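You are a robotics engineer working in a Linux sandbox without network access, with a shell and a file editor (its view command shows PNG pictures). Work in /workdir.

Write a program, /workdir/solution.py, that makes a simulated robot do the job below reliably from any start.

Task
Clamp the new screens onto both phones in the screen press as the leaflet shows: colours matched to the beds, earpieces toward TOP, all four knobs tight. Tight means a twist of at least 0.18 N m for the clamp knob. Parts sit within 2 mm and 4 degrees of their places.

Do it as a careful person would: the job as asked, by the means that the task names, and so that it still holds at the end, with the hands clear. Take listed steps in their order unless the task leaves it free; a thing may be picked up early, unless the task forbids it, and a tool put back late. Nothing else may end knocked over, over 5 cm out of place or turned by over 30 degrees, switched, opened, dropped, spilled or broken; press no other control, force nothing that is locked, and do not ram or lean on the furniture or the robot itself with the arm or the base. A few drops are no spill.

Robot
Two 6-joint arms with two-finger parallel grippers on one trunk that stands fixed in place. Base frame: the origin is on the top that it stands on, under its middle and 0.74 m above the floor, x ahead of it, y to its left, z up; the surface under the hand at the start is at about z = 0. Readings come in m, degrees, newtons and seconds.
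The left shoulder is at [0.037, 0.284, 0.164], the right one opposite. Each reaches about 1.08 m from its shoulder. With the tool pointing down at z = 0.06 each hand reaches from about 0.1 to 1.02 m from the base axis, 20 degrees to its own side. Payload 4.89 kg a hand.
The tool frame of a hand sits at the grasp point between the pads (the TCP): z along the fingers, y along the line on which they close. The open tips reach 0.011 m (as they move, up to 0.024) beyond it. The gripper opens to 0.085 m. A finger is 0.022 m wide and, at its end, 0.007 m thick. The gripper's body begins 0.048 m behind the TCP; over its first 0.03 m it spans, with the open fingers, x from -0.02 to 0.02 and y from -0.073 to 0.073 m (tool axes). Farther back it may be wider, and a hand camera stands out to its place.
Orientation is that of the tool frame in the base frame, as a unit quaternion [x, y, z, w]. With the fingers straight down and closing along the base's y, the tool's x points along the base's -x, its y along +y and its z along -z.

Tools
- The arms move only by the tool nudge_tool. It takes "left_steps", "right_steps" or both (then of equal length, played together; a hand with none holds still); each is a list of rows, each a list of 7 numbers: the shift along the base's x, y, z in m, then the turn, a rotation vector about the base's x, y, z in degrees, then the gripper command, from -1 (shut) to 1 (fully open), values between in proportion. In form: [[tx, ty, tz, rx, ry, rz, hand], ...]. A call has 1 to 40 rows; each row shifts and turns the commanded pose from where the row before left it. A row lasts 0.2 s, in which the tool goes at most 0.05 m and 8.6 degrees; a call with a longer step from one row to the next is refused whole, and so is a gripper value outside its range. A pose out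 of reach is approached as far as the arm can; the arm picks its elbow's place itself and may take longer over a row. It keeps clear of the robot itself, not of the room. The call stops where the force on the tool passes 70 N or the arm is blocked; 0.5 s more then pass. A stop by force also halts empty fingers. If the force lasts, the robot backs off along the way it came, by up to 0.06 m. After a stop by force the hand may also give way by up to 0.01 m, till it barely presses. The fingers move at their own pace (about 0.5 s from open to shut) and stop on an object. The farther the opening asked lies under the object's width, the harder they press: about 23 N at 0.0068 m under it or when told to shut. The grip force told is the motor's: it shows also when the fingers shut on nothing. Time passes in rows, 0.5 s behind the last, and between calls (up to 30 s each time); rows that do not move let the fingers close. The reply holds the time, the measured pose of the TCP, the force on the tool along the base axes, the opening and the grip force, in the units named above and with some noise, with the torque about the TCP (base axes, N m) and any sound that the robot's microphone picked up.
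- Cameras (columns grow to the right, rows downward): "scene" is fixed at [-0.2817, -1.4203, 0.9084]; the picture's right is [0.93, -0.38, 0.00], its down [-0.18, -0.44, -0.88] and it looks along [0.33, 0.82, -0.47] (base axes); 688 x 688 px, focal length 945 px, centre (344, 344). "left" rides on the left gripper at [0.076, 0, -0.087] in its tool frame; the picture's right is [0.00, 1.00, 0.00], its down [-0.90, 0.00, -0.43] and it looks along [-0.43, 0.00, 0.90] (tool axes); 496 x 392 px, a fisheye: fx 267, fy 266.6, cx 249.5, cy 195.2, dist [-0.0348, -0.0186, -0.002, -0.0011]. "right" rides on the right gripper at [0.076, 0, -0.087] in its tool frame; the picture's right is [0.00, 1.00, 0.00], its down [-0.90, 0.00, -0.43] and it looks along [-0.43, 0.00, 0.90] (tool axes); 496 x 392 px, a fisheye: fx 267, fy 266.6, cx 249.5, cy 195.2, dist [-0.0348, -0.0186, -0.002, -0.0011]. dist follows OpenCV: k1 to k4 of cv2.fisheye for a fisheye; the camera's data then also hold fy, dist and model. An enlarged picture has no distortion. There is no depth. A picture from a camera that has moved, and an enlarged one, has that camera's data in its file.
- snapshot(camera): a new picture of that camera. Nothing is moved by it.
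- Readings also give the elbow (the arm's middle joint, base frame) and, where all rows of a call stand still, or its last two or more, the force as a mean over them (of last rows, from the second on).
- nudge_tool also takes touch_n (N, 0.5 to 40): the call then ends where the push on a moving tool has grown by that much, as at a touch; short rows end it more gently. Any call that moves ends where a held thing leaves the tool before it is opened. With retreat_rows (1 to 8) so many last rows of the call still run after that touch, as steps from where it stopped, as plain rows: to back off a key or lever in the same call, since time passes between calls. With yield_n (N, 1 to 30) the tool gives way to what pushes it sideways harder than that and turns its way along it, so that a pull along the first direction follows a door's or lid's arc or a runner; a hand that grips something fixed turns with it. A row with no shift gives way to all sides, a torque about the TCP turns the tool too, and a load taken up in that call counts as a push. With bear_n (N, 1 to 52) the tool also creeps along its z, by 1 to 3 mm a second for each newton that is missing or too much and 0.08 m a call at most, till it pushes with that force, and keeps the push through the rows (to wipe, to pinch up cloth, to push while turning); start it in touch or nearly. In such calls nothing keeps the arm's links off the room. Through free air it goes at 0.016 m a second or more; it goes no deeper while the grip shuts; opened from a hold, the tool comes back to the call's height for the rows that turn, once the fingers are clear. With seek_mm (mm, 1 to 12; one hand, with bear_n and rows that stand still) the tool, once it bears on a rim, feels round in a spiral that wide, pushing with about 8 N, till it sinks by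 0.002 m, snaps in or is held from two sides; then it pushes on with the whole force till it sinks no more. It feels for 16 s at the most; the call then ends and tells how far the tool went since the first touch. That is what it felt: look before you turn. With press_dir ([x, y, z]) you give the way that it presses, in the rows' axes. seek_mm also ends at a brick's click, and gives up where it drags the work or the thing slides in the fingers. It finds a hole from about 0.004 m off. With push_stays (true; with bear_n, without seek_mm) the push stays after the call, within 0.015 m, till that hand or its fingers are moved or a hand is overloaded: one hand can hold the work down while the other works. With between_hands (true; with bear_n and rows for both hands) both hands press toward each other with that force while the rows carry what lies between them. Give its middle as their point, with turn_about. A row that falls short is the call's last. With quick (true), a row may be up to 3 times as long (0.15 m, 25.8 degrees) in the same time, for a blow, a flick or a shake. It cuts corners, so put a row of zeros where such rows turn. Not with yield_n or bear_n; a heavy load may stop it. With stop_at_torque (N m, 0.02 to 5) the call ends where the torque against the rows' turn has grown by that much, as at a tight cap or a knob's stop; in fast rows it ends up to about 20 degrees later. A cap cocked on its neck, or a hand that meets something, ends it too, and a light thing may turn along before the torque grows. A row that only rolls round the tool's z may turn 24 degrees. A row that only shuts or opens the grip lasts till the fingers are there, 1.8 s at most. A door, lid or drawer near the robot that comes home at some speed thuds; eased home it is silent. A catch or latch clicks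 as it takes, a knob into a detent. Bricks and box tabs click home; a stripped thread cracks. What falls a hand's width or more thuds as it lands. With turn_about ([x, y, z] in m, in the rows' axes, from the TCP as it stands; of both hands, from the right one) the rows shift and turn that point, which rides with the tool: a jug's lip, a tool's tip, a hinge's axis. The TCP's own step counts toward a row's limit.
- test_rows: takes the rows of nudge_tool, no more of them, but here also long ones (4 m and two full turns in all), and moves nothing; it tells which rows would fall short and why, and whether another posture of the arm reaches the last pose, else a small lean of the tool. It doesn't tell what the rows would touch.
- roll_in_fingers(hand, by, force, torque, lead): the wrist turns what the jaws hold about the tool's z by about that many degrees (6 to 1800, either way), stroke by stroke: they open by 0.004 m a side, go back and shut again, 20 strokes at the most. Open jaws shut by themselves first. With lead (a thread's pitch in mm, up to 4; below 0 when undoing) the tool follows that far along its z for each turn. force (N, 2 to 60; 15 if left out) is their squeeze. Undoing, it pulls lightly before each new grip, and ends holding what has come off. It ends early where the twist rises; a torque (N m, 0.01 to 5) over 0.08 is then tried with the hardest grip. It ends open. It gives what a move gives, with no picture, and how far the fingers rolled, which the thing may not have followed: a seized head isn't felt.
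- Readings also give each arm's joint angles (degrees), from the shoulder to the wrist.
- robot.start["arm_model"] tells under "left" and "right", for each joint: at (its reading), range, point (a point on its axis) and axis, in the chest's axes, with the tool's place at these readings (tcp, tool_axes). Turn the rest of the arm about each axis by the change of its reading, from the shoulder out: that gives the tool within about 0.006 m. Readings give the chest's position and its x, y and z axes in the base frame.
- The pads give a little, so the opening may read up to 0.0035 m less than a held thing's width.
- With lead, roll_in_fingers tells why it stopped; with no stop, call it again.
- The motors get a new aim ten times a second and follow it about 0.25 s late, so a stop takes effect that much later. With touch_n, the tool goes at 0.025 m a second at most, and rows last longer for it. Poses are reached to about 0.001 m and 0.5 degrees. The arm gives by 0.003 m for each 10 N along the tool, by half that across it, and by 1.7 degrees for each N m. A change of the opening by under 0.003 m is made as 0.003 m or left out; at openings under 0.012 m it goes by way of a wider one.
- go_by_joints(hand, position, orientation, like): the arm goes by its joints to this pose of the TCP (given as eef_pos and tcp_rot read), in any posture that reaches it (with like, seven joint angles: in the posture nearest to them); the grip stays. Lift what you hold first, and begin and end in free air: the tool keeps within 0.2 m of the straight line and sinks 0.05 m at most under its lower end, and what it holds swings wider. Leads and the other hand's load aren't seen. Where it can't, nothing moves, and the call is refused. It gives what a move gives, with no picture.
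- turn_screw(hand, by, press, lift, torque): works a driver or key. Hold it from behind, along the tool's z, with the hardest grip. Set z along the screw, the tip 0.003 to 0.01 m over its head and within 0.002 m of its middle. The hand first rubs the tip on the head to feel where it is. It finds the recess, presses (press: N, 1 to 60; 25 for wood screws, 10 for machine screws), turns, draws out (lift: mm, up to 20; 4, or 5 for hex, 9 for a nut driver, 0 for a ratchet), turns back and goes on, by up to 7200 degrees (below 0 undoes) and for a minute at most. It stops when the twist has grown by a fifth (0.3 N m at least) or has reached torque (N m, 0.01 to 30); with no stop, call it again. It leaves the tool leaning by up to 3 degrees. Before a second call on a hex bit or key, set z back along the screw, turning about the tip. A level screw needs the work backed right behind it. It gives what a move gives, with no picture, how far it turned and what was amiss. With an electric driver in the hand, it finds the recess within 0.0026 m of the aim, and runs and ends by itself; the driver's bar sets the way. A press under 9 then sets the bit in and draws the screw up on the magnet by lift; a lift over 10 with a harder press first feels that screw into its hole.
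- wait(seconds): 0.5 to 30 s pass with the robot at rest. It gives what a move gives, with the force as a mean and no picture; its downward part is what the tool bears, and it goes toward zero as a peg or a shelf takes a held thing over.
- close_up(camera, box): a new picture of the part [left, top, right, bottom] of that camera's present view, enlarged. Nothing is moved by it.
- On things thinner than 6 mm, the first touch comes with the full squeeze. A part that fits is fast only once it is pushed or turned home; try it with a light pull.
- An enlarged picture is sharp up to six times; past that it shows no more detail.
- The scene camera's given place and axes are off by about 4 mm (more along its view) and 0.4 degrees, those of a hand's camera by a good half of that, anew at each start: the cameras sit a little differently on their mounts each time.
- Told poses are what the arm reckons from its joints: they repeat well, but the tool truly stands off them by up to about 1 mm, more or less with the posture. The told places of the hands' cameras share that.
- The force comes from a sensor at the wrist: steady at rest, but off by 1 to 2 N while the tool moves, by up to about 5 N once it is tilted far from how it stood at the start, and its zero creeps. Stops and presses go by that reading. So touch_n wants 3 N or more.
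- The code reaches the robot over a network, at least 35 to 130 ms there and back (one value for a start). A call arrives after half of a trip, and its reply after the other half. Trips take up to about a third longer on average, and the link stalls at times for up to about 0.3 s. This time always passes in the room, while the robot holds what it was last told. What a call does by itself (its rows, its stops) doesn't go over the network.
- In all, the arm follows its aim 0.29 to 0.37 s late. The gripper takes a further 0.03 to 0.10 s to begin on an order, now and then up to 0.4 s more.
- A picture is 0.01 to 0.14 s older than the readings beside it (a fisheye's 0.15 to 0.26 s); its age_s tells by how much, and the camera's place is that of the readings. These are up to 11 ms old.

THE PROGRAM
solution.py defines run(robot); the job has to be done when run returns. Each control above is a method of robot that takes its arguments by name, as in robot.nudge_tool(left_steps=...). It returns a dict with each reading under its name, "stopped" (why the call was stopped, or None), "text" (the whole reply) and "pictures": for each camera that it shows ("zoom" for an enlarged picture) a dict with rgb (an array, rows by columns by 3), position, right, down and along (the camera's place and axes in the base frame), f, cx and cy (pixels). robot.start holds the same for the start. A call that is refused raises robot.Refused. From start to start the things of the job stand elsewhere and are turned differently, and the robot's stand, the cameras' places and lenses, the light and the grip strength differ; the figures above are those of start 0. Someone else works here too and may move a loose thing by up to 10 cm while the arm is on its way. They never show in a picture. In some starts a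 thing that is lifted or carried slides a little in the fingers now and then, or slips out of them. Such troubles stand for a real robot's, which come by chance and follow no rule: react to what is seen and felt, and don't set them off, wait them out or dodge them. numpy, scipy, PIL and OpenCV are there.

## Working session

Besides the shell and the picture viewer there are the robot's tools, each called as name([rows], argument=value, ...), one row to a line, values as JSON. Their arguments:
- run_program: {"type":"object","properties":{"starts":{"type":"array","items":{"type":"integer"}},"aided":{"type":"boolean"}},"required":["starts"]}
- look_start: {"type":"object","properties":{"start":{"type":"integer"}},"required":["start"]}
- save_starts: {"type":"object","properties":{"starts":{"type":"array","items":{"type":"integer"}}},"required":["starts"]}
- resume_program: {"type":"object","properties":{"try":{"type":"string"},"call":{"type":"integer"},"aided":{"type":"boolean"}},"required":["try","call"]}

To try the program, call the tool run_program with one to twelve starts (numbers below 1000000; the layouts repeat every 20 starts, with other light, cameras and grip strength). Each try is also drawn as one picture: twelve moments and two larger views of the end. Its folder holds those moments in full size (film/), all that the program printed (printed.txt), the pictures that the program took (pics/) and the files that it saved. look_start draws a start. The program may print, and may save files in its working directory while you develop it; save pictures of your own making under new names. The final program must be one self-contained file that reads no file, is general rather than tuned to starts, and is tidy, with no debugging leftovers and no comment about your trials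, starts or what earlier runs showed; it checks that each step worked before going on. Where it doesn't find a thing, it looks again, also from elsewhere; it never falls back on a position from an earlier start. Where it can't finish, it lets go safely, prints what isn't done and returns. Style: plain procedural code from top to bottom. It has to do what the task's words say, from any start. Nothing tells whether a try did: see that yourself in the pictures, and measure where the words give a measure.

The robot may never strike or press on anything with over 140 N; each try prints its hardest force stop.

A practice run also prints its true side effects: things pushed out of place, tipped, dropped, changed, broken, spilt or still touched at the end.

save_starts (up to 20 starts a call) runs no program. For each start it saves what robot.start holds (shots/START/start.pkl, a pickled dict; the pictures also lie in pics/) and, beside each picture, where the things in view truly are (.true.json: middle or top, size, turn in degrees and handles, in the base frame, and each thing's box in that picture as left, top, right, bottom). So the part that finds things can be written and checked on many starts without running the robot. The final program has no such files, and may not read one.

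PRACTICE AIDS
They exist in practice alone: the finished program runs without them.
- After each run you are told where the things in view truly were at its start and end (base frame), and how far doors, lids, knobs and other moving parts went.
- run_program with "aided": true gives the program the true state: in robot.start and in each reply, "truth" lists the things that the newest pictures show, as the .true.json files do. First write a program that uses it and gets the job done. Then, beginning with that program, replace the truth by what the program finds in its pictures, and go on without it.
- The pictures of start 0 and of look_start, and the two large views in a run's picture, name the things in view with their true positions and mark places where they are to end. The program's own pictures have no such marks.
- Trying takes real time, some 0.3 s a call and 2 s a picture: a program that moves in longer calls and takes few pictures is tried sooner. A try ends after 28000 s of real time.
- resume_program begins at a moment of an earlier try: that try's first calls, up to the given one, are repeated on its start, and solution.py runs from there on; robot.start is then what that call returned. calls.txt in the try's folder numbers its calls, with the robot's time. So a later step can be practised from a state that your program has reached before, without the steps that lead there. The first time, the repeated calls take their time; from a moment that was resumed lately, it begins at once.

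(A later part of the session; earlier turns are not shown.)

```bash
cd /workdir && cat dev/src/30_vision.py dev/src/40_find.py
```

```text
# ---------------------------------------------------------------- outlines

def segment(start, end, spacing=0.003):
    """An outline is an array of short strokes, each a pair of points. These lie along a line."""
    span = np.subtract(end, start)
    points = np.linspace(start, end, int(norm(span) / spacing) + 2)
    return np.stack([points, points + 1e-4 * span / norm(span)], 1)


def rectangle(length, width, corner, x=0.0, y=0.0, z=0.0, spacing=0.003):
    a, b = length / 2, width / 2
    sides = [segment((corner - a, s * b, 0), (a - corner, s * b, 0), spacing) for s in (-1, 1)]
    ends = [segment((s * a, corner - b, 0), (s * a, b - corner, 0), spacing / 1.5) for s in (-1, 1)]
    return np.vstack(sides + ends) + (x, y, z)


def circle(radius, x=0.0, z=0.0, count=22):
    turns = np.arange(count)[:, None] * 2 * np.pi / count + (0, 1e-4 / radius)
    return np.stack([radius * np.cos(turns), radius * np.sin(turns), 0 * turns], -1) + (x, 0, z)


@lru_cache
def edges_of(kind, colour=None):
    """All edges of a thing, in its frame; of the thin ones, those on top."""
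    if kind == "beds":
        return np.vstack([rectangle(*size, 0.006, y=side * BED_Y, spacing=0.005)
                          for side in (-1, 1) for size in ((0.112, 0.048), (0.088, 0.034))])
    faces = (0, -SIZE[kind][2])
    if kind == "knob":
        return np.vstack([circle(DRUM_RADIUS, z=z, count=44) for z in (0, -DRUM_HEIGHT)]
                         + [circle(BOSS_RADIUS, z=z) for z in (-DRUM_HEIGHT, faces[1])])
    if kind == "bar":
        return np.vstack([rectangle(0.1892, 0.0152, 0.001, z=z, spacing=0.004) for z in faces]
                         + [circle(0.004, x, z) for x in (-STUD_X, STUD_X) for z in faces]
                         + [segment((x, y, -0.002), (x, y, -0.008)) for x in (-0.0946, 0.0946) for y in (-0.0076, 0.0076)])
    edges = [rectangle(0.124, 0.057, 0.009)]
    if kind == "body":
        edges += [rectangle(0.009, 0.038, 0.002, -0.0495), rectangle(0.058, 0.038, 0.002, -0.010),
                  rectangle(0.1167, 0.0498, 0.008, spacing=0.006), rectangle(0.1183, 0.0512, 0.008, spacing=0.006)]
    if kind == "screen":
        edges += [rectangle(0.009, 0.013, 0.0015, 0.0425, -0.0185, spacing=0.001)]
    if kind == "screen" and colour == "white":
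        edges += [rectangle(0.098, 0.051, 0.003, -0.001, spacing=0.005)]
    return np.vstack(edges)


def outline(thing, view):
    """The edges of a thing that a camera sees, in the thing's frame."""
    kind, edges = thing["kind"], edges_of(thing["kind"], thing["colour"])
    if kind not in ("bar", "knob"):
        return edges
    eye, thickness = (inv(thing["pose"]) @ view["pose"])[:3, 3], SIZE[kind][2]
    if kind == "knob":
        aside = np.cross(eye, (0, 0, 1)) / (norm(eye[:2]) + 1e-9)
        flanks = ((DRUM_RADIUS, -0.001, 0.001 - DRUM_HEIGHT), (BOSS_RADIUS, -0.001 - DRUM_HEIGHT, 0.001 - thickness))
        edges = np.vstack([edges] + [segment((0, 0, high), (0, 0, low), 0.002) + side * radius * aside
                                     for radius, high, low in flanks for side in (-1, 1)])
    rays = (eye - edges[:, 0]) / norm(eye - edges[:, 0], axis=1)[:, None]
    x, y, z = (edges[:, 0] + rays * np.arange(0.001, 0.03, 0.001)[:, None, None]).T
    if kind == "knob":
        inside = np.hypot(x, y) < np.where(z > -DRUM_HEIGHT, DRUM_RADIUS, BOSS_RADIUS) - 0.0002
    else:
        inside = (np.abs(x) < 0.0945) & (np.abs(y) < 0.0076)
    hidden = (inside & (z < 0) & (z > -thickness)).any(1)
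    end_on = np.abs((rays * (edges[:, 1] - edges[:, 0])).sum(1)) > 0.9e-4
    return edges[~hidden & ~end_on]


# ---------------------------------------------------------------- finding outlines in pictures

def project(view, points):
    """The pixels of points in the base frame, for a plain lens or a fisheye."""
    local = apply(inv(view["pose"]), points)
    x, y, z = local[..., 0], local[..., 1], local[..., 2]
    if "dist" in view:
        aside = np.hypot(x, y) + 1e-12
        angle = np.minimum(np.arctan2(aside, z), 1.4)
        scale = angle * np.polyval([*view["dist"][::-1], 1], angle ** 2) / aside
    else:
        scale = 1 / np.maximum(z, 1e-3)
    return np.stack([view["cx"] + view["f"] * scale * x, view["cy"] + view["f"] * scale * y], -1)


def sample(image, pixels):
    """The colours at these pixels; NaN outside the picture."""
    return cv2.remap(image, pixels.astype(np.float32), None, cv2.INTER_LINEAR, borderValue=(np.nan,) * 3)


def square(middle, half, step):
    """A grid of cells on a level plane round a pose: its first cell's position, its step and its width in cells."""
    return middle[:3, 3] - (half, half, 0), step, next_fast_len(int(2 * half / step))


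def flatten(view, grid):
    """A picture as it lies on a grid."""
    origin, step, count = grid
    rows, columns = np.indices((count, count))
    points = origin + step * np.dstack([columns, rows, 0 * rows])
    blur = max(0.5, 0.4 * step * view["f"] / norm(points.mean((0, 1)) - view["pose"][:3, 3]))
    return sample(cv2.GaussianBlur(view["rgb"], (0, 0), blur), project(view, points))


def edge_spectrum(image):
    """The spectrum of an image's edges, each with its direction and little of its contrast."""
    dy, dx = np.gradient(image, axis=(0, 1))
    xx, yy, xy = (dx * dx).sum(2), (dy * dy).sum(2), (dx * dy).sum(2)
    field = np.nan_to_num(np.dstack([yy - xx, -2 * xy]) / (xx + yy + 25)[..., None])
    return fft2(cv2.GaussianBlur(field, (0, 0), 0.8) @ np.array([1, 1j], np.complex64))


def match(spectrum, edges, step):
    """How well a flat outline follows an image's edges, for each shift by rows and columns."""
    columns, rows, _ = np.rint(edges[:, 0] / step).astype(int).T % len(spectrum)
    template = np.zeros_like(spectrum)
    np.add.at(template, (rows, columns), np.exp(2j * np.angle((edges[:, 1] - edges[:, 0]) @ (1, 1j, 0))))
    return ifft2(spectrum * fft2(template).conj()).real / len(edges)


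def peaks(scores, grid, yaws, least):
    """The peaks in some score maps on a grid, one map for each yaw: (score, pose), best first."""
    origin, step, _ = grid
    best, turn = np.max(scores, 0), np.argmax(scores, 0)
    cells = np.argwhere((best >= least) & (best == maximum_filter(best, int(0.02 / step))))
    found = [(best[row, column], frame(*origin + (column * step, row * step, 0), yaws[turn[row, column]]))
             for row, column in cells]
    return sorted(found, key=lambda place: -place[0])


def search(image, grid, edges, yaws, least):
    """The places in a flattened picture where an outline follows its edges."""
    spectrum = edge_spectrum(image)
    return peaks([match(spectrum, apply(frame(yaw=yaw), edges), grid[1]) for yaw in yaws], grid, yaws, least)


def align(views, thing, guesses):
    """Shifts each guess at a thing's pose, level and by up to 25 mm, to where all pictures bear it out best."""
    step = 0.0007 if thing["kind"] == "knob" else 0.0015
    cells, spectra, found = int(0.025 / step), {}, []
    for guess in guesses:
        level = round(guess[2, 3] / 0.006) * 0.006
        grid = square(frame(*guesses[0][:2, 3], level), SIZE[thing["kind"]][0] / 2 + 0.035, step)
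        if level not in spectra:
            spectra[level] = [edge_spectrum(flatten(view, grid)) for view in views]
        scores = 0
        for view, spectrum in zip(views, spectra[level]):
            eye = view["pose"][:3, 3]
            rays = apply(guess, outline(dict(thing, pose=guess), view)) - eye
            scores += match(spectrum, eye + rays * (level - eye[2]) / rays[..., 2:] - grid[0], step) * np.sqrt(len(rays))
        window = np.roll(scores, (cells, cells), (0, 1))[:2 * cells + 1, :2 * cells + 1]
        row, column = np.unravel_index(window.argmax(), window.shape)
        found.append((window.max(), moved(guess, step * np.array([column - cells, row - cells, 0]))))
    return found


def find_edges(view, strokes, reach):
    """For each stroke: whether it is in the picture and whether an edge lies within reach across it,
    that edge's pixel and its normal in mm a pixel."""
    pixels, ahead = project(view, strokes).transpose(1, 0, 2)
    normal = (ahead - pixels)[:, ::-1] * (1, -1) / norm(ahead - pixels, axis=1)[:, None]
    scale = view["f"] / max(apply(inv(view["pose"]), strokes)[..., 2].mean(), 0.05)
    count = int(8 * reach * scale) + 8
    offsets = np.arange(-count - 24, count + 25) / 8
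    profile = sample(view["rgb"], pixels[:, None] + normal[:, None] * offsets[:, None])
    slope = 8 * np.nan_to_num(norm(gaussian_filter1d(profile, 7, axis=1, order=1), axis=2))[:, 24:-24]
    offsets = offsets[24:-24]
    crest = (slope[:, 1:-1] > slope[:, :-2]) & (slope[:, 1:-1] >= slope[:, 2:]) & (slope[:, :-2] * slope[:, 2:] > 0)
    merit = slope[:, 1:-1] * crest * (1 - 0.7 * (offsets[1:-1] / offsets[-1]) ** 2)
    pixels = pixels + normal * offsets[1:-1][merit.argmax(1), None]
    return np.isfinite(profile[:, count + 24, 0]), merit.max(1) > 3, pixels, 1000 * normal / scale


def adjust(model, thing, slack, reaches):
    """Fits a thing's outline to pictures. model turns a vector, of which slack gives the likely size, into
    the thing's pose and the views. Gives the vector, and how many strokes were found and how many missed."""
    def misfit(values):
        pose, views = model(values)
        return np.concatenate([((project(view, apply(pose, strokes[:, 0])) - pixels) * normal).sum(1)[good]
                               for view, strokes, (_, good, pixels, normal) in zip(views, outlines, found)])

    def cost(values):
        miss = misfit(values) / (250 * reach)
        return np.r_[np.sign(miss) * np.sqrt(np.log1p(miss ** 2)) * 0.4, values / slack]

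    values = np.zeros(len(slack))
    for reach in reaches:
        pose, views = model(values)
        outlines = [outline(dict(thing, pose=pose), view) for view in views]
        found = [find_edges(view, apply(pose, strokes), reach) for view, strokes in zip(views, outlines)]
        values = least_squares(cost, values, x_scale=slack, max_nfev=15).x
    hits = np.sum(np.abs(misfit(values)) < 500 * reaches[-1])
    return values, hits, sum(max(shown.sum(), len(shown) / 2) for shown, *_ in found) - hits


def measure(views, thing, guesses, slack):
    """A thing's pose, from guesses of which the first is the likeliest; None if the pictures don't show it."""
    likeliest, *others = align(views, thing, guesses)
    fits = []
    for _, start in [likeliest] + sorted(others, key=lambda place: -place[0])[:24 if thing["kind"] == "knob" else 6]:
        def model(values):
            return moved(small(values) @ moved(start, -start[:3, 3]), start[:3, 3]), views

        values, hits, misses = adjust(model, thing, np.array(slack, float), (0.003, 0.0015, 0.001))
        fits.append((hits * (1 if fits else 1.04) - misses, hits / (hits + misses), model(values)[0]))
    _, share, pose = max(fits, key=lambda fit: fit[0])
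    return pose if share > 0.6 else None


# ---------------------------------------------------------------- telling things apart

RED, GREEN, BLUE = (1, -1, 0), (-1, 2, -1), (-1, 0, 1)
YELLOW, COOL = (1, 1, -2), (-2, 1, 1)
MAT_COLOUR = np.array([0.667, 1, 0.83])


def patch(view, pose, x, y, length, width):
    """The colours on a rectangle in a thing's frame, one to a row."""
    xs, ys = np.meshgrid(x + np.linspace(-0.5, 0.5, 9) * length, y + np.linspace(-0.5, 0.5, 9) * width)
    return sample(view["rgb"], project(view, apply(pose, np.stack([xs, ys, 0 * xs], -1)))).reshape(-1, 3)


def hue_of(colours, hue):
    """How far colours lean toward a hue, whatever their brightness."""
    return colours @ np.array(hue) / (colours.sum(-1) + 10)


def tint(colours, hue, percentile=50):
    return np.percentile(hue_of(colours, hue), percentile)


def is_mat(colours):
    return (hue_of(colours, GREEN) > 0.135) & (colours.mean(-1) > 45)


def white_balance(views):
    """The gains for red, green and blue that take a camera's cast out of the mat's colour."""
    colours = np.vstack([MAT_COLOUR] + [view["rgb"][is_mat(view["rgb"])] for view in views])
    return np.float32(MAT_COLOUR / np.median(colours / colours[:, 1:2], 0))


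def balanced(view, gains):
    return dict(view, rgb=np.minimum(view["rgb"] * gains, 255 * gains.min()))


def identify_slab(view, pose):
    """Which of the phone-sized parts lies at a pose, turned so that x points to its earpiece; or None."""
    face, middle = patch(view, pose, 0, 0, 0.11, 0.045), patch(view, pose, -0.01, 0, 0.04, 0.03)
    if tint(face, RED, 15) > 0.14:
        return dict(kind="pad", colour=None, pose=pose)
    if not abs(tint(middle, COOL)) < 0.22:
        return None
    for turned in (pose, pose @ frame(yaw=180)):
        blue_strip = tint(patch(view, turned, -0.0495, 0, 0.012, 0.03), BLUE, 75) - tint(middle, BLUE)
        yellow_strip = tint(patch(view, turned, 0.017, 0, 0.01, 0.03), YELLOW, 85) - tint(middle, YELLOW)
        if blue_strip > 0.06 and yellow_strip > 0.1:
            rim = np.median([patch(view, turned, -0.01, side * 0.022, 0.05, 0.001) for side in (-1, 1)])
            return dict(kind="body", colour="white" if rim > 1.1 * np.median(middle) else "black", pose=turned)
        label, beside = (tint(patch(view, turned, 0.0425, y, 0.007, 0.01), GREEN, 60) for y in (-0.0185, 0.0185))
        if label > 0.1 and label - beside > 0.1:
            ends = min(np.median(patch(view, turned, x, 0, 0.004, 0.036)) for x in (-0.057, 0.057))
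            white = ends > max(110, 1.6 * np.percentile(patch(view, turned, 0, 0, 0.09, 0.04).mean(1), 10))
            return dict(kind="screen", colour="white" if white else "black", pose=turned)
    dark, light = np.percentile(face.mean(1), (5, 95))
    if dark > max(90, 0.5 * light) and abs(tint(face, COOL)) < 0.13:
        return dict(kind="plate", colour=None, pose=pose)
    return None


def is_bar(view, pose):
    """Whether brass or its glare runs along a pose, and stands out from what is beside it and beyond its ends."""
    core = frame(*apply(pose, (0, 0, -SIZE["bar"][2] / 2)), *angles(pose)[:2])
    along = patch(view, core, 0, 0, 0.15, 0.004)
    around = [patch(view, core, 0, y, 0.15, 0.004) for y in (-0.022, 0.022)]
    around += [patch(view, core, x, 0, 0.006, 0.024) for x in (-0.109, 0.109)]
    brass = tint(along, YELLOW, 75)
    if brass > 0.2 and np.median(along[:, 0]) > 110 and tint(along, RED) < 0.15 and tint(along, COOL, 85) < 0.05:
        return not any(tint(area, YELLOW, 80) > 0.6 * brass for area in around)
    return np.median(along) > 200 and all(tint(area, COOL, 20) > 0.1 for area in around)


def is_knob(view, pose):
    """Whether a spot has the green mat or a blue rest all round it."""
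    return tint(sample(view["rgb"], project(view, apply(pose, circle(0.026, count=32)))), COOL, 10) > 0.1


def identify(view, kind, pose):
    """What lies at a pose that has this kind's shape; or None."""
    if kind in SLABS:
        return identify_slab(view, pose)
    return dict(kind=kind, colour=None, pose=pose) if (is_bar if kind == "bar" else is_knob)(view, pose) else None


def spot_shapes(view, kind, grid, least):
    """The places in a picture that have this kind's shape, with its top near a grid: (score, pose), best first."""
    image = flatten(view, grid)
    if kind != "knob":
        shape = edges_of("pad") if kind in SLABS else rectangle(0.19, 0.0155, 0.001)
        return search(image, grid, shape, range(0, 180, 4 if kind in SLABS else 2), least)
    grey = ~((hue_of(image, COOL) > 0.1) | (image.mean(2) > 170))
    radius = grid[1] * np.hypot(*np.mgrid[-10:11, -10:11])
    core, ring = radius < 0.011, (radius > 0.022) & (radius < 0.029)
    return peaks([cv2.filter2D(grey.astype(float), -1, core / core.sum() - ring / ring.sum())], grid, [0], least)


def distinct(things, distance):
    """Those of some things that don't lie close to one before them."""
    kept = []
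    for thing in things:
        if all(apart(thing["pose"], other["pose"]) > distance for other in kept):
            kept.append(thing)
    return kept


def find_things(views):
    """The loose things in some survey pictures, as most of these have them; the best attested first."""
    sightings = []
    for view, (kind, top) in product(views, (("pad", 0.016), ("bar", 0.01), ("knob", 0.014))):
        places = spot_shapes(view, kind, square(raised(view["aim"], top), 0.36, 0.003), 0.6)
        named = [dict(thing, score=score) for score, pose in places if (thing := identify(view, kind, pose))]
        sightings += distinct(named, 0.4 * SIZE[kind][0])
    for thing in sightings:
        thing["votes"] = sum(seen["score"] ** 4 for seen in like(thing, sightings) if apart(seen["pose"], thing["pose"]) < 0.015)
    return distinct(sorted(sightings, key=lambda thing: -thing["votes"] - thing["score"]), 0.027)


def postures(kind, aslant):
    """The ways in which a thing may lie, from a level pose that is about right."""
    if kind == "knob":
        return [frame(), frame(pitch=180)] + [frame(yaw=yaw, pitch=pitch) for yaw in range(0, 360, 10) for pitch in (46, 90)]
    if kind == "bar":
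        ways = ((-3, -1.5, 0, 1.5, 3), (0, -4, 4, -9, 9, -15, 15) if aslant else (0,), (0, 90))
    elif aslant:
        ways = ((-3, 0, 3, 177, 180, 183), (0, -7, 7, -15, 15, -25, 25), (0, -12, 12, -25, 25))
    else:
        ways = ((-4, -2, 0, 2, 4), (0,), (0,))
    return [frame(0, 0, 0, *way) for way in product(*ways)]


def examine(views, thing, aslant=False):
    """A thing that should lie about at its pose, as some pictures show it; None if it isn't there."""
    kind, expected = thing["kind"], thing["pose"]
    level = frame(*expected[:3, 3], 0 if kind == "knob" else bearing(expected[:, 0]))
    guesses = [lying(kind, level @ posture, support) for posture in postures(kind, aslant) for support in SUPPORTS]
    pose = measure(views, thing, [expected] + guesses, (5, 5, 3, 3, 3, 5))
    if pose is None:
        return None
    if kind == "knob":
        return dict(thing, pose=pose if 12 < tilt(pose) < 168 else frame(*pose[:3, 3], pitch=180 * (tilt(pose) > 90)))
    return next(iter(like(thing, filter(None, (identify(view, kind, pose) for view in views)))), None)


def find_near(views, part, spot):
    """A part of this sort that isn't known yet, however it lies, in pictures of a spot; or None."""
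    kind, rough = part["kind"], []
    for view, support in product(views, SUPPORTS[::2]):
        for score, pose in spot_shapes(view, kind, square(frame(*spot[:2, 3], support + 0.008), 0.28, 0.003), 0.35):
            named = like(part, filter(None, [identify(view, kind, pose)]))
            rough.append(dict(part, pose=pose, score=score + 0.5 * len(named) - apart(pose, spot)))
    for thing in distinct(sorted(rough, key=lambda thing: -thing["score"]), 0.02)[:14]:
        seen = examine(views, thing, aslant=True)
        if seen and all(apart(seen["pose"], known["pose"]) > 0.012 for known in like(part, NOW["loose"] + NOW["placed"])):
            return seen
    return None


def find_beds(views):
    """The rough pose of the press's beds, but for which end is TOP; or None."""
    found = []
    for view in views:
        grid = square(raised(view["aim"], BED_Z), 0.36, 0.003)
        found += search(flatten(view, grid), grid, edges_of("beds"), range(-90, 90, 4), 0.7)
    return max(found, key=lambda place: place[0])[1] if found else None


def find_mat(views):
    """Where the bare green mat shows: a mask and its grid."""
    mat, grid = 0, square(frame(0.35, 0.05), 0.8, 0.004)
    for view in views:
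        mat = mat | cv2.morphologyEx(is_mat(flatten(view, grid)).astype(np.uint8), cv2.MORPH_OPEN, np.ones((4, 4)))
    return mat, grid


def find_room(mat, grid):
    """From the mat's outline: the x of the back wall, the y of the left wall and the leaflet's foot."""
    origin, step, _ = grid
    back, left = origin[:2] + step * np.array([np.flatnonzero(mat.sum(axis) > 0.15 / step)[-1] for axis in (0, 1)])
    ends = (-LEAFLET_WIDTH / 2, LEAFLET_WIDTH / 2)
    foot = np.vstack([segment(*((0, y, 0) for y in ends), 0.0053)] + [segment((0.002, y, 0), (0.06, y, 0), 0.002) for y in ends])
    found = search(255 * mat[..., None].astype(np.float32), grid, foot, range(-20, 21), 0.5)
    return back, left, next((pose for _, pose in found if back - 0.4 < pose[0, 3] < back - 0.1), None)


def read_beds(view, beds):
    """The pose of the beds with x toward their TOP mark, and the side on which the white bed lies."""
    def unevenness(end):
        return sum(patch(view, beds, end * 0.0505, side * BED_Y, 0.005, 0.016).mean(1).std() for side in (-1, 1))

    if unevenness(-1) > unevenness(1):
        beds = beds @ frame(yaw=180)
    return beds, max((-1, 1), key=lambda side: np.median(patch(view, beds, 0, side * BED_Y, 0.08, 0.028)))
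```

```bash
cd /workdir && cat dev/src/50_survey.py dev/dbg.py dev/build.sh dev/v.sh
```

```text
# ---------------------------------------------------------------- looking round

def begin(robot):
    """Notes what the robot tells of itself and parks both arms."""
    note(robot.start)
    lens = robot.start["pictures"]
    NOW.update(lens=lens, mount={hand: inv(tool(hand)) @ camera_pose(lens[hand]) for hand in HANDS},
               base={hand: np.array(robot.start["arm_model"][hand]["point"][0][:2]) for hand in HANDS},
               aim={hand: tool(hand) for hand in HANDS}, opening=dict.fromkeys(HANDS, FULL_OPEN),
               correction=dict.fromkeys(HANDS, np.eye(4)), gains=dict.fromkeys(HANDS, np.ones(3, np.float32)),
               beds={}, working=None, surveys=0, loose=[], placed=[], missed=[], failed=[],
               room=[block(frame(0.6, 0, 0.3), 1, 2, 0.3)])
    NOW["parked"] = {hand: arm_spheres(hand, stations(hand)[-1]) for hand in HANDS}
    for hand in HANDS:
        pass_through(robot, hand, [raised(tool(hand), 0.06), *stations(hand)])


def survey(robot):
    """Pictures of the whole table. Each survey looks from other places than the one before."""
    views, variant = [], (0, 1, -1)[NOW["surveys"] % 3]
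    NOW["surveys"] += 1
    for hand in sorted(HANDS, key=lambda hand: hand != NOW["working"]):
        use(robot, hand)
        if rise(robot, hand):
            set_opening(robot, hand, FULL_OPEN)
        own = []
        for y, twists in ((0.05, (-135, -45, 45, 135)), (0.31, (135, 45, -45, -135))):
            spot = frame(0.35 + 0.02 * variant, SIDE[hand] * y + 0.04, 0.42)
            for twist in twists:
                above = spot @ frame(yaw=to_polar(hand, spot @ DOWN)[0] + twist + 20 * variant)
                if travel(robot, hand, above @ DOWN):
                    aim = above @ frame(0.095, 0, -0.42)
                    own.append(dict(look(robot, hand, corners(aim, 0.55, 0.55)), aim=frame(*aim[:3, 3])))
        gains = white_balance(own)
        NOW["gains"][hand] = NOW["gains"][hand] * gains
        views += [balanced(view, gains) for view in own]
    return views


def list_loose(views):
    """Adds to the loose things that are known: of each sort the best attested, as many as are needed."""
    def near(thing, poses):
        return any(apart(thing["pose"], pose) < 0.03 for pose in poses)

    NOW["mat"] = find_mat(views)
    for thing in sorted(find_things(views), key=lambda thing: near(thing, NOW["missed"])):
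        x, y = (inv(NOW["leaflet"]) @ thing["pose"])[:2, 3]
        printed = x > 0 and abs(y) < LEAFLET_WIDTH / 2
        known = [other["pose"] for other in like(thing, NOW["loose"] + NOW["placed"])]
        needed = 4 if thing["kind"] == "knob" else 1 if thing["colour"] else 2
        if len(known) < needed and not (near(thing, known) or printed or on_press(thing["pose"])):
            NOW["loose"].append(thing)


def look_near(robot, part, spot):
    """Looks for a part round a spot, from several sides, and notes it if it is found."""
    middle = frame(*spot[:2, 3], 0.02)
    for hand in (NOW["working"], OTHER[NOW["working"]]):
        use(robot, hand)
        views, swing = [], to_polar(hand, middle @ DOWN)[0]
        for lean, twist in product((-10, -35, 35), (-135, -45, 45, 135, 90, 0, -90)):
            pose = middle @ frame(yaw=swing + twist, pitch=lean) @ frame(0.03, 0, 0.22) @ DOWN
            if len(views) < 4 and travel(robot, hand, pose):
                set_opening(robot, hand, FULL_OPEN)
                views.append(look(robot, hand, corners(middle, 0.3, 0.3)))
        if len(views) > 1:
            NOW["loose"] += filter(None, [find_near(views, part, spot)])
            return


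def fixtures(back, left):
    """The fixed obstacles: table, walls, leaflet, the robot's mast and the press with its pins and studs."""
    press, sheet = NOW["press"], NOW["leaflet"] @ frame(pitch=-LEAFLET_SLOPE) @ frame(LEAFLET_LENGTH / 2)
    blocks = [block(frame(z=-0.003), 3, 3, 0.1), block(frame(back + 0.1, 0, 2), 0.2, 3, 2),
              block(frame(0, left + 0.1, 2), 3, 0.2, 2), block(sheet, LEAFLET_LENGTH, LEAFLET_WIDTH, 0.2, 0.008),
              block(frame(z=0.06), 0, 0, 0.06, 0.055), block(raised(press, PRESS_SIZE[2]), *PRESS_SIZE)]
    posts = [(x, y, PIN_TOP) for x, y in PINS] + [(STUD_X, 0, STUD_TOP)]
    spots = {(a * x, b * y + side * BED_Y, top) for x, y, top in posts for a, b, side in product((-1, 1), repeat=3)}
    return blocks + [block(press @ frame(x, y, top - 0.003), 0, 0, top, 0.003) for x, y, top in spots]


def calibrate(robot, hand, rough):
    """Looks at the empty beds from many sides. That tells where they are for this arm, and how its camera sits."""
    use(robot, hand)
    swing = to_polar(hand, rough @ DOWN)[0]
    middle = frame(*rough[:3, 3], swing)
    spots = [frame(z=0.24), frame(z=0.12, yaw=-150), frame(z=0.12, yaw=-75), frame(z=0.12, yaw=75), frame(z=0.12, yaw=150),
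             frame(0, 0.06, 0.14), frame(0, -0.06, 0.14), frame(0.06, 0, 0.14), frame(0.05, 0, 0.13, pitch=25)]
    views = [look(robot, hand, corners(rough, 0.135, 0.16)) for spot in spots if travel(robot, hand, middle @ spot @ DOWN)]
    if len(views) < 5:
        return False

    def model(values):
        return (rough @ small([*values[6:9], 0, 0, values[9]]),
                [dict(view, pose=view["pose"] @ small(values[:6])) for view in views])

    slack = np.array([2, 2, 2, 0.3, 0.3, 0.3, 20, 20, 1, 10])
    values, hits, misses = adjust(model, dict(kind="beds", colour=None), slack, (0.006, 0.003, 0.0015, 0.001))
    if hits < 4 * misses:
        return False
    beds, views = model(values)
    NOW["correction"][hand] = small(values[:6])
    NOW["beds"][hand], NOW["white_side"] = read_beds(views[0], beds)
    return True


def get_bearings(robot):
    """Finds the press, the room and the parts."""
    views = []
    for _ in range(3):
        views += survey(robot)
        beds, (back, left, NOW["leaflet"]) = find_beds(views), find_room(*find_mat(views))
        if beds is None or NOW["leaflet"] is None:
            continue
        NOW["press"] = raised(beds, -BED_Z)
        NOW["room"] = fixtures(back, left)
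        list_loose(views)
        if all(hand in NOW["beds"] or calibrate(robot, hand, beds) for hand in (NOW["working"], OTHER[NOW["working"]])):
            NOW["press"] = raised(NOW["beds"][NOW["working"]], -BED_Z)
            NOW["room"] = fixtures(back, left)
            return
    raise RuntimeError("the press and its leaflet were not found")



# ---- development hooks
import pickle as _pickle, time as _time, traceback as _tb
_LOG = []; _F = open('dbg.txt', 'w'); _T0 = _time.process_time()
def _show(p):
    if p is None: return None
    return '[' + ' '.join(f'{v:.1f}' for v in [*(p[:3, 3] * 1000), *angles(p)]) + ']'
def _say(*a):
    print(f"{NOW.get('_clock', 0):6.1f} #{NOW.get('_calls', 0)}", *a, file=_F, flush=True)
def _wrap(name, after):
    f = globals()[name]
    def g(*a, **k):
        r = f(*a, **k); after(r, *a, **k); return r
    globals()[name] = g
class _Robot:
    def __init__(s, r): s.r = r; s.start = r.start; s.Refused = r.Refused
    def __getattr__(s, n):
        def g(**k):
            r = getattr(s.r, n)(**k)
            NOW['_calls'] = NOW.get('_calls', 0) + 1
            if 'clock' in r: NOW['_clock'] = r['clock']
            if 'truth' in r: NOW['_truth'] = r['truth']
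            if n == 'test_rows':
                NOW['_tests'] = NOW.get('_tests', 0) + 1
                if 'every row is in reach' not in r['text']: _say('   test:', r['text'][:170].replace('\n', ' | '))
            elif n in ('nudge_tool', 'roll_in_fingers', 'wait'):
                extra = [''.join(l + '\n' for l in r['text'].split('chest axes')[-1].split('\n')[1:] if not l.startswith('head pan'))]
                o = {a: b for a, b in k.items() if 'steps' not in a}
                if (extra and extra[0].strip()) or o:
                    h = 'left' if 'left_steps' in k or k.get('hand') == 'left' else 'right'
                    _say('   ', n, o, r[h + '_eef_pos'], r[h + '_grip_width'], r[h + '_ft_force'], (extra or [''])[0].replace('\n', ' | ').replace("the force on the tool changed by as much as was asked; the commanded pose now lies on the row's line, as far along as the tool got", 'touch')[:300])
            return r
        return g
def _looked(v, robot, hand, points):
    _LOG.append(dict(v, rgb=cv2.imencode('.jpg', v['rgb'].astype(np.uint8), [1, 95])[1].tobytes(), hand=hand, tool=tool(hand), points=points, tag=[f.name for f in _tb.extract_stack()[:-2] if f.name not in ('look_at', '<listcomp>')][-1], truth=NOW.get('_truth')))
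_wrap('look', _looked)
_wrap('adjust', lambda r, *a: NOW.setdefault('_shares', []).append((int(r[1] - r[2]), round(float(r[1] / (r[1] + r[2])), 2))))
def _sh():
    s = NOW.pop('_shares', [])
    return s and (s[0], max(s))
_wrap('sight', lambda r, robot, hand, thing, g: _say(f' sight v{len(_LOG)-1}', r and (_show(r['pose']), 'rel', _show(inv(thing['pose']) @ r['pose'])), _sh()))
_mg = measure_grip
def measure_grip(robot, hand, thing):
    g = NOW['grip']; r = _mg(robot, hand, thing)
    _say(f' grip v{len(_LOG)-1}', r, 'UNSEEN' if g is NOW['grip'] else _show(inv(g) @ NOW['grip']), _sh()); return r
_wrap('plan_shift', lambda r, robot, thing, *a: _say('CHOOSE', thing['kind'], thing['colour'], _show(thing['pose']), r and (r[0], _show(r[1] @ DOWN), _show(r[2])), 'cpu', round(_time.process_time() - _T0)))
_wrap('travel', lambda r, robot, hand, goal, *a: r or _say(' travel failed', hand, _show(goal @ DOWN), 'at', _show(tool(hand) @ DOWN)))
_wrap('settle', lambda r, robot, hand, goal: r or _say(' settle failed', _show(inv(goal) @ tool(hand))))
_wrap('pick', lambda r, robot, hand, *a: _say(' pick', r, NOW[hand + '_grip_width']))
_wrap('lower', lambda r, robot, hand, kind, place: _say(' lower', r, ((tool(hand) @ NOW['grip'] - place)[:3, 3] * 1000).round(1), round(gap(tool(hand) @ NOW['grip'], place)[1], 2)))
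_wrap('put', lambda r, robot, hand, *a: r or _say(' PUT FAILED', holding(hand), _show(tool(hand) @ NOW['grip'])))
_wrap('bring', lambda r, *a: _say('DONE'))
_wrap('find_near', lambda r, views, part, spot: _say(f'NEAR v{len(_LOG)-1}', len(views), part['kind'], _show(spot), '->', r and _show(r['pose']), len(NOW.get('_shares', [])), _sh()))
_wrap('list_loose', lambda r, *a: _say(f'LOOSE v{len(_LOG)-1}', ' '.join(f"{t['kind']}({t['pose'][0,3]:.3f},{t['pose'][1,3]:.3f},v{t.get('votes', 0):.1f})" for t in NOW['loose'])))
_wrap('find_room', lambda r, *a: _say('ROOM', round(r[0], 3), round(r[1], 3), _show(r[2])))
_wrap('calibrate', lambda r, robot, hand, rough: _say(f'CALIB v{len(_LOG)-1}', hand, r, _show(NOW['beds'].get(hand)), _show(NOW['correction'][hand]), NOW.get('white_side'), _sh()))
import copy as _copy
_STATES = {}
_br = bring
def bring(robot, part):
    _STATES[NOW.get('_calls', 0)] = _copy.deepcopy({k: v for k, v in NOW.items() if k not in ('lens', 'mat', '_truth')})
    _br(robot, part)
_run = run
def run(robot):
    try:
        _run(_Robot(robot))
    finally:
        _say('END tests', NOW.get('_tests'), 'cpu', round(_time.process_time() - _T0))
        _pickle.dump((_LOG, dict(NOW, _states=_STATES)), open('log.pkl', 'wb'))
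#!/bin/bash
cd /workdir
cat dev/src/*.py > solution.py
for f in "$@"; do cat dev/$f.py >> solution.py; done
python3 -m py_compile solution.py && wc -l solution.py
#!/bin/bash
# usage: v.sh rundir [from-call] [n] [width]
grep -v "nudge_tool {'touch_n" $1/dbg.txt | grep -v "nudge_tool {} .*head pan, tilt: \[[-0-9., ]*\]$" | awk -v f=${2:-0} '{c=substr($2,2)+0; if (c>=f) { if ($3=="test:") {n++; if (n<=1) print} else { if (n>1) print "      ... " n " tests"; n=0; print}}}' | cut -c1-${4:-200} | head -${3:-80}
```

```bash
cd /workdir && cat dev/src/60_job.py
```

```text
# ---------------------------------------------------------------- choosing a hold

def upper_face(thing):
    """Where to grip a thing as it lies: a frame on top of it, and how far below that the finger tips go."""
    kind, pose = thing["kind"], thing["pose"]
    if kind == "knob":
        top = raised(frame(*apply(pose, (0, 0, -DRUM_HEIGHT / 2)), bearing(pose[:, 2])), DRUM_HEIGHT / 2)
        return top, min(GRIP_DEPTH[kind], top[2, 3] - bottom(kind, pose) - 0.001)
    if kind == "bar" and tilt(pose) > 45:
        return pose @ frame(0, SIZE[kind][1] / 2, -SIZE[kind][2] / 2, roll=-90), GRIP_DEPTH[kind] / 2
    return pose, min(GRIP_DEPTH[kind], max(pose[2, 3] - 0.0005, SIZE[kind][2] - 0.0005))


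def holds(thing):
    """The ways to hold a thing, each with a cost: the tool's pose in the thing's frame. The tool may lean
    about the line on which the fingers close, to reach what lies close to an arm's foot or has fallen over."""
    kind, (top, depth) = thing["kind"], upper_face(thing)
    turns = range(0, 360, 30) if kind == "knob" and abs(tilt(thing["pose"]) - 90) > 80 else (0, 180)
    offsets = {"knob": (0,), "bar": (0, 20, -20, 45, -45, 70, -70, 90, -90)}.get(kind, (0, 12, -12, 24, -24, 42, -42))
    corner = 0.004 if kind == "knob" else 0.008
    for turn, lean, offset in product(turns, (0, 15, -15, 30, -30, 45, -45), offsets):
        tip = frame(offset / 1000 - corner * np.sign(lean), 0, 0.011 * abs(np.sin(np.radians(lean))) - depth, pitch=lean)
        hold = inv(thing["pose"]) @ top @ frame(yaw=turn) @ tip @ frame(z=finger_reach(SIZE[kind][1])) @ DOWN
        yield np.hypot(lean, tilt(hold @ DOWN)) / 14 + (lean < 0) + abs(offset) / 8, hold


def alike(kind, pose):
    """The poses in which a thing lies just as it does in this one."""
    turns = {"body": (0,), "screen": (0,), "knob": range(0, 360, 30)}.get(kind, (0, 180))
    return [pose @ frame(yaw=turn) for turn in turns]


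def spare_places(thing, posture):
    """Poses on the bare mat, in easy reach and near a thing, where it can be set down for a new grip."""
    kind, near = thing["kind"], thing["pose"]
    mat, (origin, step, _) = NOW["mat"]
    footprint = rectangle(SIZE[kind][0] + 0.02, SIZE[kind][1] + 0.04, 0, spacing=0.008)[:, 0]
    footprint = np.vstack([footprint, footprint / 2, footprint / 5])
    heading, blocks, places = bearing(near[:, 2 if kind == "knob" else 0]), obstacles(but=thing), []
    for turn in (0, -45, 45, -90, 90, -135, 135, 180):
        spots = [frame(x, y, 0.012, heading + turn) for x in np.arange(0.15, 0.55, 0.025) for y in np.arange(-0.4, 0.55, 0.025)]
        bare = []
        for spot in sorted(spots, key=lambda spot: apart(spot, near)):
            points = apply(spot, footprint)
            columns, rows, _ = np.rint((points - origin) / step).astype(int).T
            if (mat[rows, columns].all() and all(apart(spot, frame(*base)) > 0.22 for base in NOW["base"].values())
                    and keeps_off(np.c_[points, np.zeros(len(points))], blocks, 0.012)):
                bare.append(dict(pose=lying(kind, spot @ posture)))
        places += [(apart(spot["pose"], near) + abs(turn) / 1000, spot["pose"]) for spot in distinct(bare, 0.07)[:3]]
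    return [place for _, place in sorted(places, key=lambda place: place[0])]


def hovering(kind, place):
    """A thing's pose above its place, clear of the studs if that is on the press."""
    return lying(kind, place, STUD_TOP + 0.015 if on_press(place) else LIFT)


def lifted(thing, hold):
    """The tool's pose once it has lifted a thing: back the way it came, or straight up from between the pins."""
    return (raised if on_press(thing["pose"]) else backed)(thing["pose"] @ hold, LIFT)


def open_fingers(kind, hold):
    return hand_spheres(span(kind, inv(hold)) + PLAY)


def plan_fetch(hand, thing, hold):
    """The free path on which the open fingers come down round a thing, and a little farther; or None."""
    gripped = thing["pose"] @ hold
    path = line(backed(gripped, LOOK_BACK + 0.02), backed(gripped, 0.02)) + line(backed(gripped, 0.02), gripped, 0.005)
    free = is_free(hand, path[::-1], open_fingers(thing["kind"], hold), obstacles(but=thing), 0)
    return path + [backed(gripped, -0.004)] if free else None


def can_seat(hand, kind, hold, place, blocks, margin):
    """Whether the shut fingers can come down to a place, and the open ones leave it."""
    seated = place @ hold
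    return (is_free(hand, line(backed(seated, LIFT), seated, 0.007)[::-1], open_fingers(kind, hold), blocks, margin)
            and is_free(hand, line(hovering(kind, place) @ hold, seated, 0.007),
                        hand_spheres(span(kind, inv(hold))), blocks, margin - 0.001))


def plan_carry(hand, thing, hold, place):
    """A free path on which a gripped thing gets to a place; or None."""
    kind, blocks = thing["kind"], obstacles(but=thing)
    if not can_seat(hand, kind, hold, place, blocks, 0):
        return None
    above = hovering(kind, place) @ hold
    carry = next(routes(hand, lifted(thing, hold), above, load_spheres(kind, inv(hold)), blocks), None)
    return carry and carry + line(above, raised(place @ hold, -0.003))


def choose_hold(robot, thing, places):
    """The easiest hand, hold and place that the robot can do, with that hand ready; or None.
    places gives for each hand the poses that would do."""
    options = []
    for hand, (cost, hold) in product(HANDS, holds(thing)):
        gripped = thing["pose"] @ hold
        out, _, twist = to_polar(hand, gripped)[1:4]
        cost += 3 * sum(other == hand and close(pose, gripped, 0.008, 10) for other, pose in NOW["failed"])
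        options.append((cost + 0.5 * (hand != NOW["working"]) + (out > 0.8) + abs(twist) / 300, hand, hold))
    for _, hand, hold in sorted(options, key=lambda option: option[0]):
        fetch = plan_fetch(hand, thing, hold)
        for place in places[hand] if fetch else []:
            carry = tilt(place @ hold @ DOWN) < MOST_LEAN and plan_carry(hand, thing, hold, place)
            if not carry:
                continue
            use(robot, hand)
            set_opening(robot, hand, span(thing["kind"], inv(hold)) + PLAY)
            approach = next(routes(hand, NOW["aim"][hand], fetch[0], open_fingers(thing["kind"], hold), obstacles()), None)
            if not (approach and in_reach(robot, hand, approach, fetch)):
                break
            if in_reach(robot, hand, approach, fetch, carry):
                return hand, hold, place
    return None


def plan_shift(robot, thing, goal):
    """A hand, hold and place for a thing: its goal, else the mat for a new grip. A bar that lies on its
    side is set down aslant, to fall flat; a knob that lies upside down is first put on its side."""
    kind = thing["kind"]
    goals = {hand: sorted(alike(kind, NOW["beds"][hand] @ goal), key=lambda place: gap(thing["pose"], place)[1])
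             for hand in HANDS}
    choice = choose_hold(robot, thing, goals)
    for posture in [frame()] + {"bar": [frame(roll=42)], "knob": [frame(pitch=90)]}.get(kind, []):
        choice = choice or choose_hold(robot, thing, dict.fromkeys(HANDS, spare_places(thing, posture)))
    return choice


# ---------------------------------------------------------------- picking up and putting down

def holding(hand):
    return NOW["opening"][hand] == 0 and abs(NOW[hand + "_grip_width"] - NOW["span"]) < 0.004


def let_go(robot, hand):
    """Opens the fingers and draws them back."""
    set_opening(robot, hand, NOW["span"] + PLAY)
    slide(robot, hand, backed(NOW["aim"][hand], LIFT), 0.01)


def look_at(robot, hand, kind, pose):
    length, width, thickness = SIZE[kind]
    return look(robot, hand, corners(pose, length + 0.04, width + 0.04, thickness))


def sight(robot, hand, thing, gripped):
    """A thing that should lie about here, seen from two places behind the tool's pose; or None."""
    views = []
    for spots in ([frame(0, side * 0.04, -0.11) for side in (1, -1)], [frame(z=-LOOK_BACK)]):
        if any(travel(robot, hand, gripped @ spot) for spot in spots):
            views.append(look_at(robot, hand, thing["kind"], thing["pose"]))
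    return examine(views, thing) if views else None


def measure_grip(robot, hand, thing):
    """Notes how a held thing sits in the fingers, where it may slide and tip. Tells whether it sits as before."""
    view, before = look_at(robot, hand, thing["kind"], tool(hand) @ NOW["grip"]), DOWN @ NOW["grip"]
    pads = frame(z=0.004 - finger_reach(NOW["span"]))
    guesses = [pads @ frame(z=-sunk, pitch=tip) @ inv(pads) @ before
               for sunk in (0, 0.003, 0.006, 0.01) for tip in sorted(range(-40, 41, 4), key=abs)]
    pose = measure([dict(view, pose=DOWN @ inv(tool(hand)) @ view["pose"])], thing, guesses, (5, 1, 2, 1, 3, 1))
    if pose is None:
        return True
    NOW["grip"] = DOWN @ pose
    return close(before, pose, 0.004, 4)


def grip(robot, hand, gripped):
    """Comes down along the open fingers, feeling for anything in their way, and shuts them. Tells whether they hold."""
    if settle(robot, hand, backed(gripped, 0.022)):
        arrived = slide(robot, hand, backed(NOW["aim"][hand], -0.022), 0.004, touch_n=5)
        if close(tool(hand), gripped, 0.0035, 3):
            if not arrived:
                slide(robot, hand, backed(NOW["aim"][hand], 0.0015))
            set_opening(robot, hand, 0)
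    if not holding(hand):
        let_go(robot, hand)
    return holding(hand)


def pick(robot, hand, thing, hold):
    """Grips a thing and lifts it. Tells whether the fingers got hold of it."""
    gripped, fetch = thing["pose"] @ hold, plan_fetch(hand, thing, hold)
    NOW["span"] = span(thing["kind"], inv(hold))
    if not (fetch and travel(robot, hand, fetch[0]) and in_reach(robot, hand, fetch) and grip(robot, hand, gripped)):
        return False
    NOW["grip"] = inv(tool(hand)) @ thing["pose"]
    slide(robot, hand, lifted(thing, hold), 0.008)
    return True


def lower(robot, hand, kind, place):
    """Lowers a held thing till it touches. Tells whether it got down to its place."""
    seated = place @ inv(NOW["grip"])
    allowed = 0.012 if not on_press(place) else 0.0025 if kind in SLABS else 0.004
    if not settle(robot, hand, raised(seated, 0.028)):
        return False
    slide(robot, hand, raised(NOW["aim"][hand], -0.031), 0.002, touch_n=4)
    if kind == "knob" and on_press(place) and holding(hand) and tool(hand)[2, 3] - seated[2, 3] > allowed:
        move(robot, hand, [NOW["aim"][hand]] * 6, bear_n=8, seek_mm=4, press_dir=[0, 0, -1])
    return holding(hand) and tool(hand)[2, 3] - seated[2, 3] < allowed


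def put(robot, hand, thing, place):
    """Carries a held thing to a place and lets go of it once it is seated there. Tells whether it did."""
    kind, above = thing["kind"], hovering(thing["kind"], place)
    for x, y in [(0, 0)] * 3 + [(0.7, 0), (-0.7, 0), (0, 0.7), (0, -0.7)] * on_press(place):
        if not (holding(hand) and travel(robot, hand, above @ inv(NOW["grip"]), load_spheres(kind, NOW["grip"]))):
            return False
        if not (measure_grip(robot, hand, thing) and holding(hand)):
            continue
        if not can_seat(hand, kind, inv(NOW["grip"]), place, obstacles(), -0.002):
            return False
        if lower(robot, hand, kind, place @ small([x, y, 0, 0, 0, 0])):
            let_go(robot, hand)
            return True
        slide(robot, hand, above @ inv(NOW["grip"]), 0.008)
    return False


def set_aside(robot, hand, thing):
    """Puts a held thing that won't go to its place down on the mat, level or else as it hangs.
    Gives the place where it should now be."""
    held = dict(thing, pose=tool(hand) @ NOW["grip"])
    for posture in (frame(), frame(0, 0, 0, 0, *angles(held["pose"])[1:])):
        for place in spare_places(held, posture):
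            if not holding(hand):
                return tool(hand) @ NOW["grip"]
            if tilt(place @ inv(NOW["grip"]) @ DOWN) < MOST_LEAN and put(robot, hand, thing, place):
                return place
    raise RuntimeError(f"there is no room to put down a {thing['kind']}")


def lies_at(thing, place):
    """Whether a thing lies in its place, well within what is allowed."""
    pose = thing["pose"]
    return (apart(pose, place) < 0.0015 and abs(pose[2, 3] - place[2, 3]) < max(0.0025, SIZE[thing["kind"]][2] / 2)
            and min(gap(pose, turned)[1] for turned in alike(thing["kind"], place)) < 2.5)


def forget(thing):
    NOW["loose"] = [other for other in NOW["loose"] if other is not thing]


def shift(robot, thing, goal):
    """One attempt to take a loose thing to its goal, a pose in the frame of the beds.
    Gives the thing as it was last seen, or None, and the spot where it should be."""
    choice = plan_shift(robot, thing, goal)
    if not choice:
        return None, thing["pose"]
    hand, hold, place = choice
    seen = sight(robot, hand, thing, thing["pose"] @ hold)
    forget(thing)
    if not (seen and close(seen["pose"], thing["pose"], 0.04, 20)):
        return seen, thing["pose"]
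    if not pick(robot, hand, seen, hold):
        NOW["failed"].append((hand, seen["pose"] @ hold))
        return seen, seen["pose"]
    if not put(robot, hand, seen, place):
        NOW["failed"].append((hand, seen["pose"] @ hold))
        return None, set_aside(robot, hand, seen) if holding(hand) else tool(hand) @ NOW["grip"]
    if thing["kind"] == "knob" and on_press(place):
        return run_down(robot, goal) and dict(thing, pose=NOW["beds"][NOW["working"]] @ goal), place
    return sight(robot, hand, dict(thing, pose=place), tool(hand) @ frame(z=LIFT)), place


def bring(robot, part):
    """Takes a part to its goal. What isn't where it should be is looked for round there, then all over the table."""
    for _ in range(16):
        place = NOW["beds"][NOW["working"]] @ part["goal"]
        thing = min(like(part, NOW["loose"]), key=lambda thing: apart(thing["pose"], place), default=None)
        if thing is None:
            list_loose(survey(robot))
            if not like(part, NOW["loose"]):
                look_near(robot, part, place)
        elif lies_at(thing, place):
            forget(thing)
            NOW["placed"].append(dict(part, pose=place))
            return
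        else:
            seen, spot = shift(robot, thing, part["goal"])
            forget(thing)
            if seen:
                NOW["loose"].append(seen)
            else:
                NOW["missed"].append(spot)
                look_near(robot, part, spot)
    raise RuntimeError(f"a {part['kind']} could not be brought to its place")


# ---------------------------------------------------------------- the knobs

def grip_knob(robot, goal):
    """Grips the knob on a stud from straight above. Gives the hand that holds it, or None."""
    NOW["span"] = SIZE["knob"][1]
    for hand in (NOW["working"], OTHER[NOW["working"]]):
        use(robot, hand)
        stud = frame(*(NOW["beds"][hand] @ goal)[:2, 3], KNOB_GRIP_Z + finger_reach(NOW["span"]))
        gripped = stud @ frame(yaw=to_polar(hand, stud @ DOWN)[0] + 80) @ DOWN
        if travel(robot, hand, raised(gripped, 0.04)):
            set_opening(robot, hand, NOW["span"] + PLAY)
            if grip(robot, hand, gripped):
                return hand
    return None


def roll(robot, hand, angle, torque):
    """Turns the gripped knob down its thread. Tells whether its twist rose to the torque first."""
    reply = note(robot.roll_in_fingers(hand=hand, by=angle, force=15, torque=torque, lead=PITCH))
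    NOW["aim"][hand], NOW["opening"][hand] = tool(hand), NOW[hand + "_grip_width"]
    return "twist" in (reply["stopped"] or "")


def run_down(robot, goal):
    """Screws a knob down to just above the bar, so that the bar stays level. Tells whether the knob is there."""
    hand = grip_knob(robot, goal)
    if hand:
        for _ in range(2):
            if roll(robot, hand, 900, 0.08):
                break
        let_go(robot, hand)
    return bool(hand)


def tighten(robot, knobs):
    """Goes round the knobs, up to half a turn each, till all have stood the full twist in two rounds running."""
    firm = []
    for _, knob in product(range(18), knobs):
        hand = grip_knob(robot, knob["goal"])
        if not hand:
            raise RuntimeError("a knob could not be gripped")
        firm.append(roll(robot, hand, 180, TORQUE))
        let_go(robot, hand)
        if sum(firm[-2 * len(knobs):]) == 2 * len(knobs):
            return
    raise RuntimeError("a knob does not get tight")


# ---------------------------------------------------------------- the job

def list_parts():
    """The parts in the leaflet's order, each with its goal in the frame of the beds."""
    parts, top = [], 0.0
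    for kind, (_, _, thickness) in SIZE.items():
        top += thickness + (THREAD if kind == "knob" else 0)
        for side, x in product((1, -1), (-STUD_X, STUD_X) if kind == "knob" else (0,)):
            colour = ("white" if side == NOW["white_side"] else "black") if kind in ("body", "screen") else None
            parts.append(dict(kind=kind, colour=colour, goal=frame(x, side * BED_Y, top)))
    return parts


def give_up(robot):
    """Sets down what the working hand holds, right where it is, and lifts the hand."""
    hand = NOW["working"]
    if hand and holding(hand):
        slide(robot, hand, raised(NOW["aim"][hand], 0.02 - tool(hand)[2, 3]), 0.004, touch_n=4)
        let_go(robot, hand)
    if hand:
        rise(robot, hand)


def run(robot):
    try:
        begin(robot)
        get_bearings(robot)
        parts = list_parts()
        for part in parts:
            bring(robot, part)
        tighten(robot, parts[-4:])
        rise(robot, NOW["working"])
        print("Both screens are clamped and all four knobs are tight.")
    except (RuntimeError, robot.Refused) as reason:
        missing = [kind for kind in SIZE if sum(part["kind"] == kind for part in NOW["placed"]) < (4 if kind == "knob" else 2)]
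        print(f"Not done: {reason}. The knobs are not tight. Still to be put in place: {', '.join(missing) or 'nothing'}.")
        give_up(robot)
```

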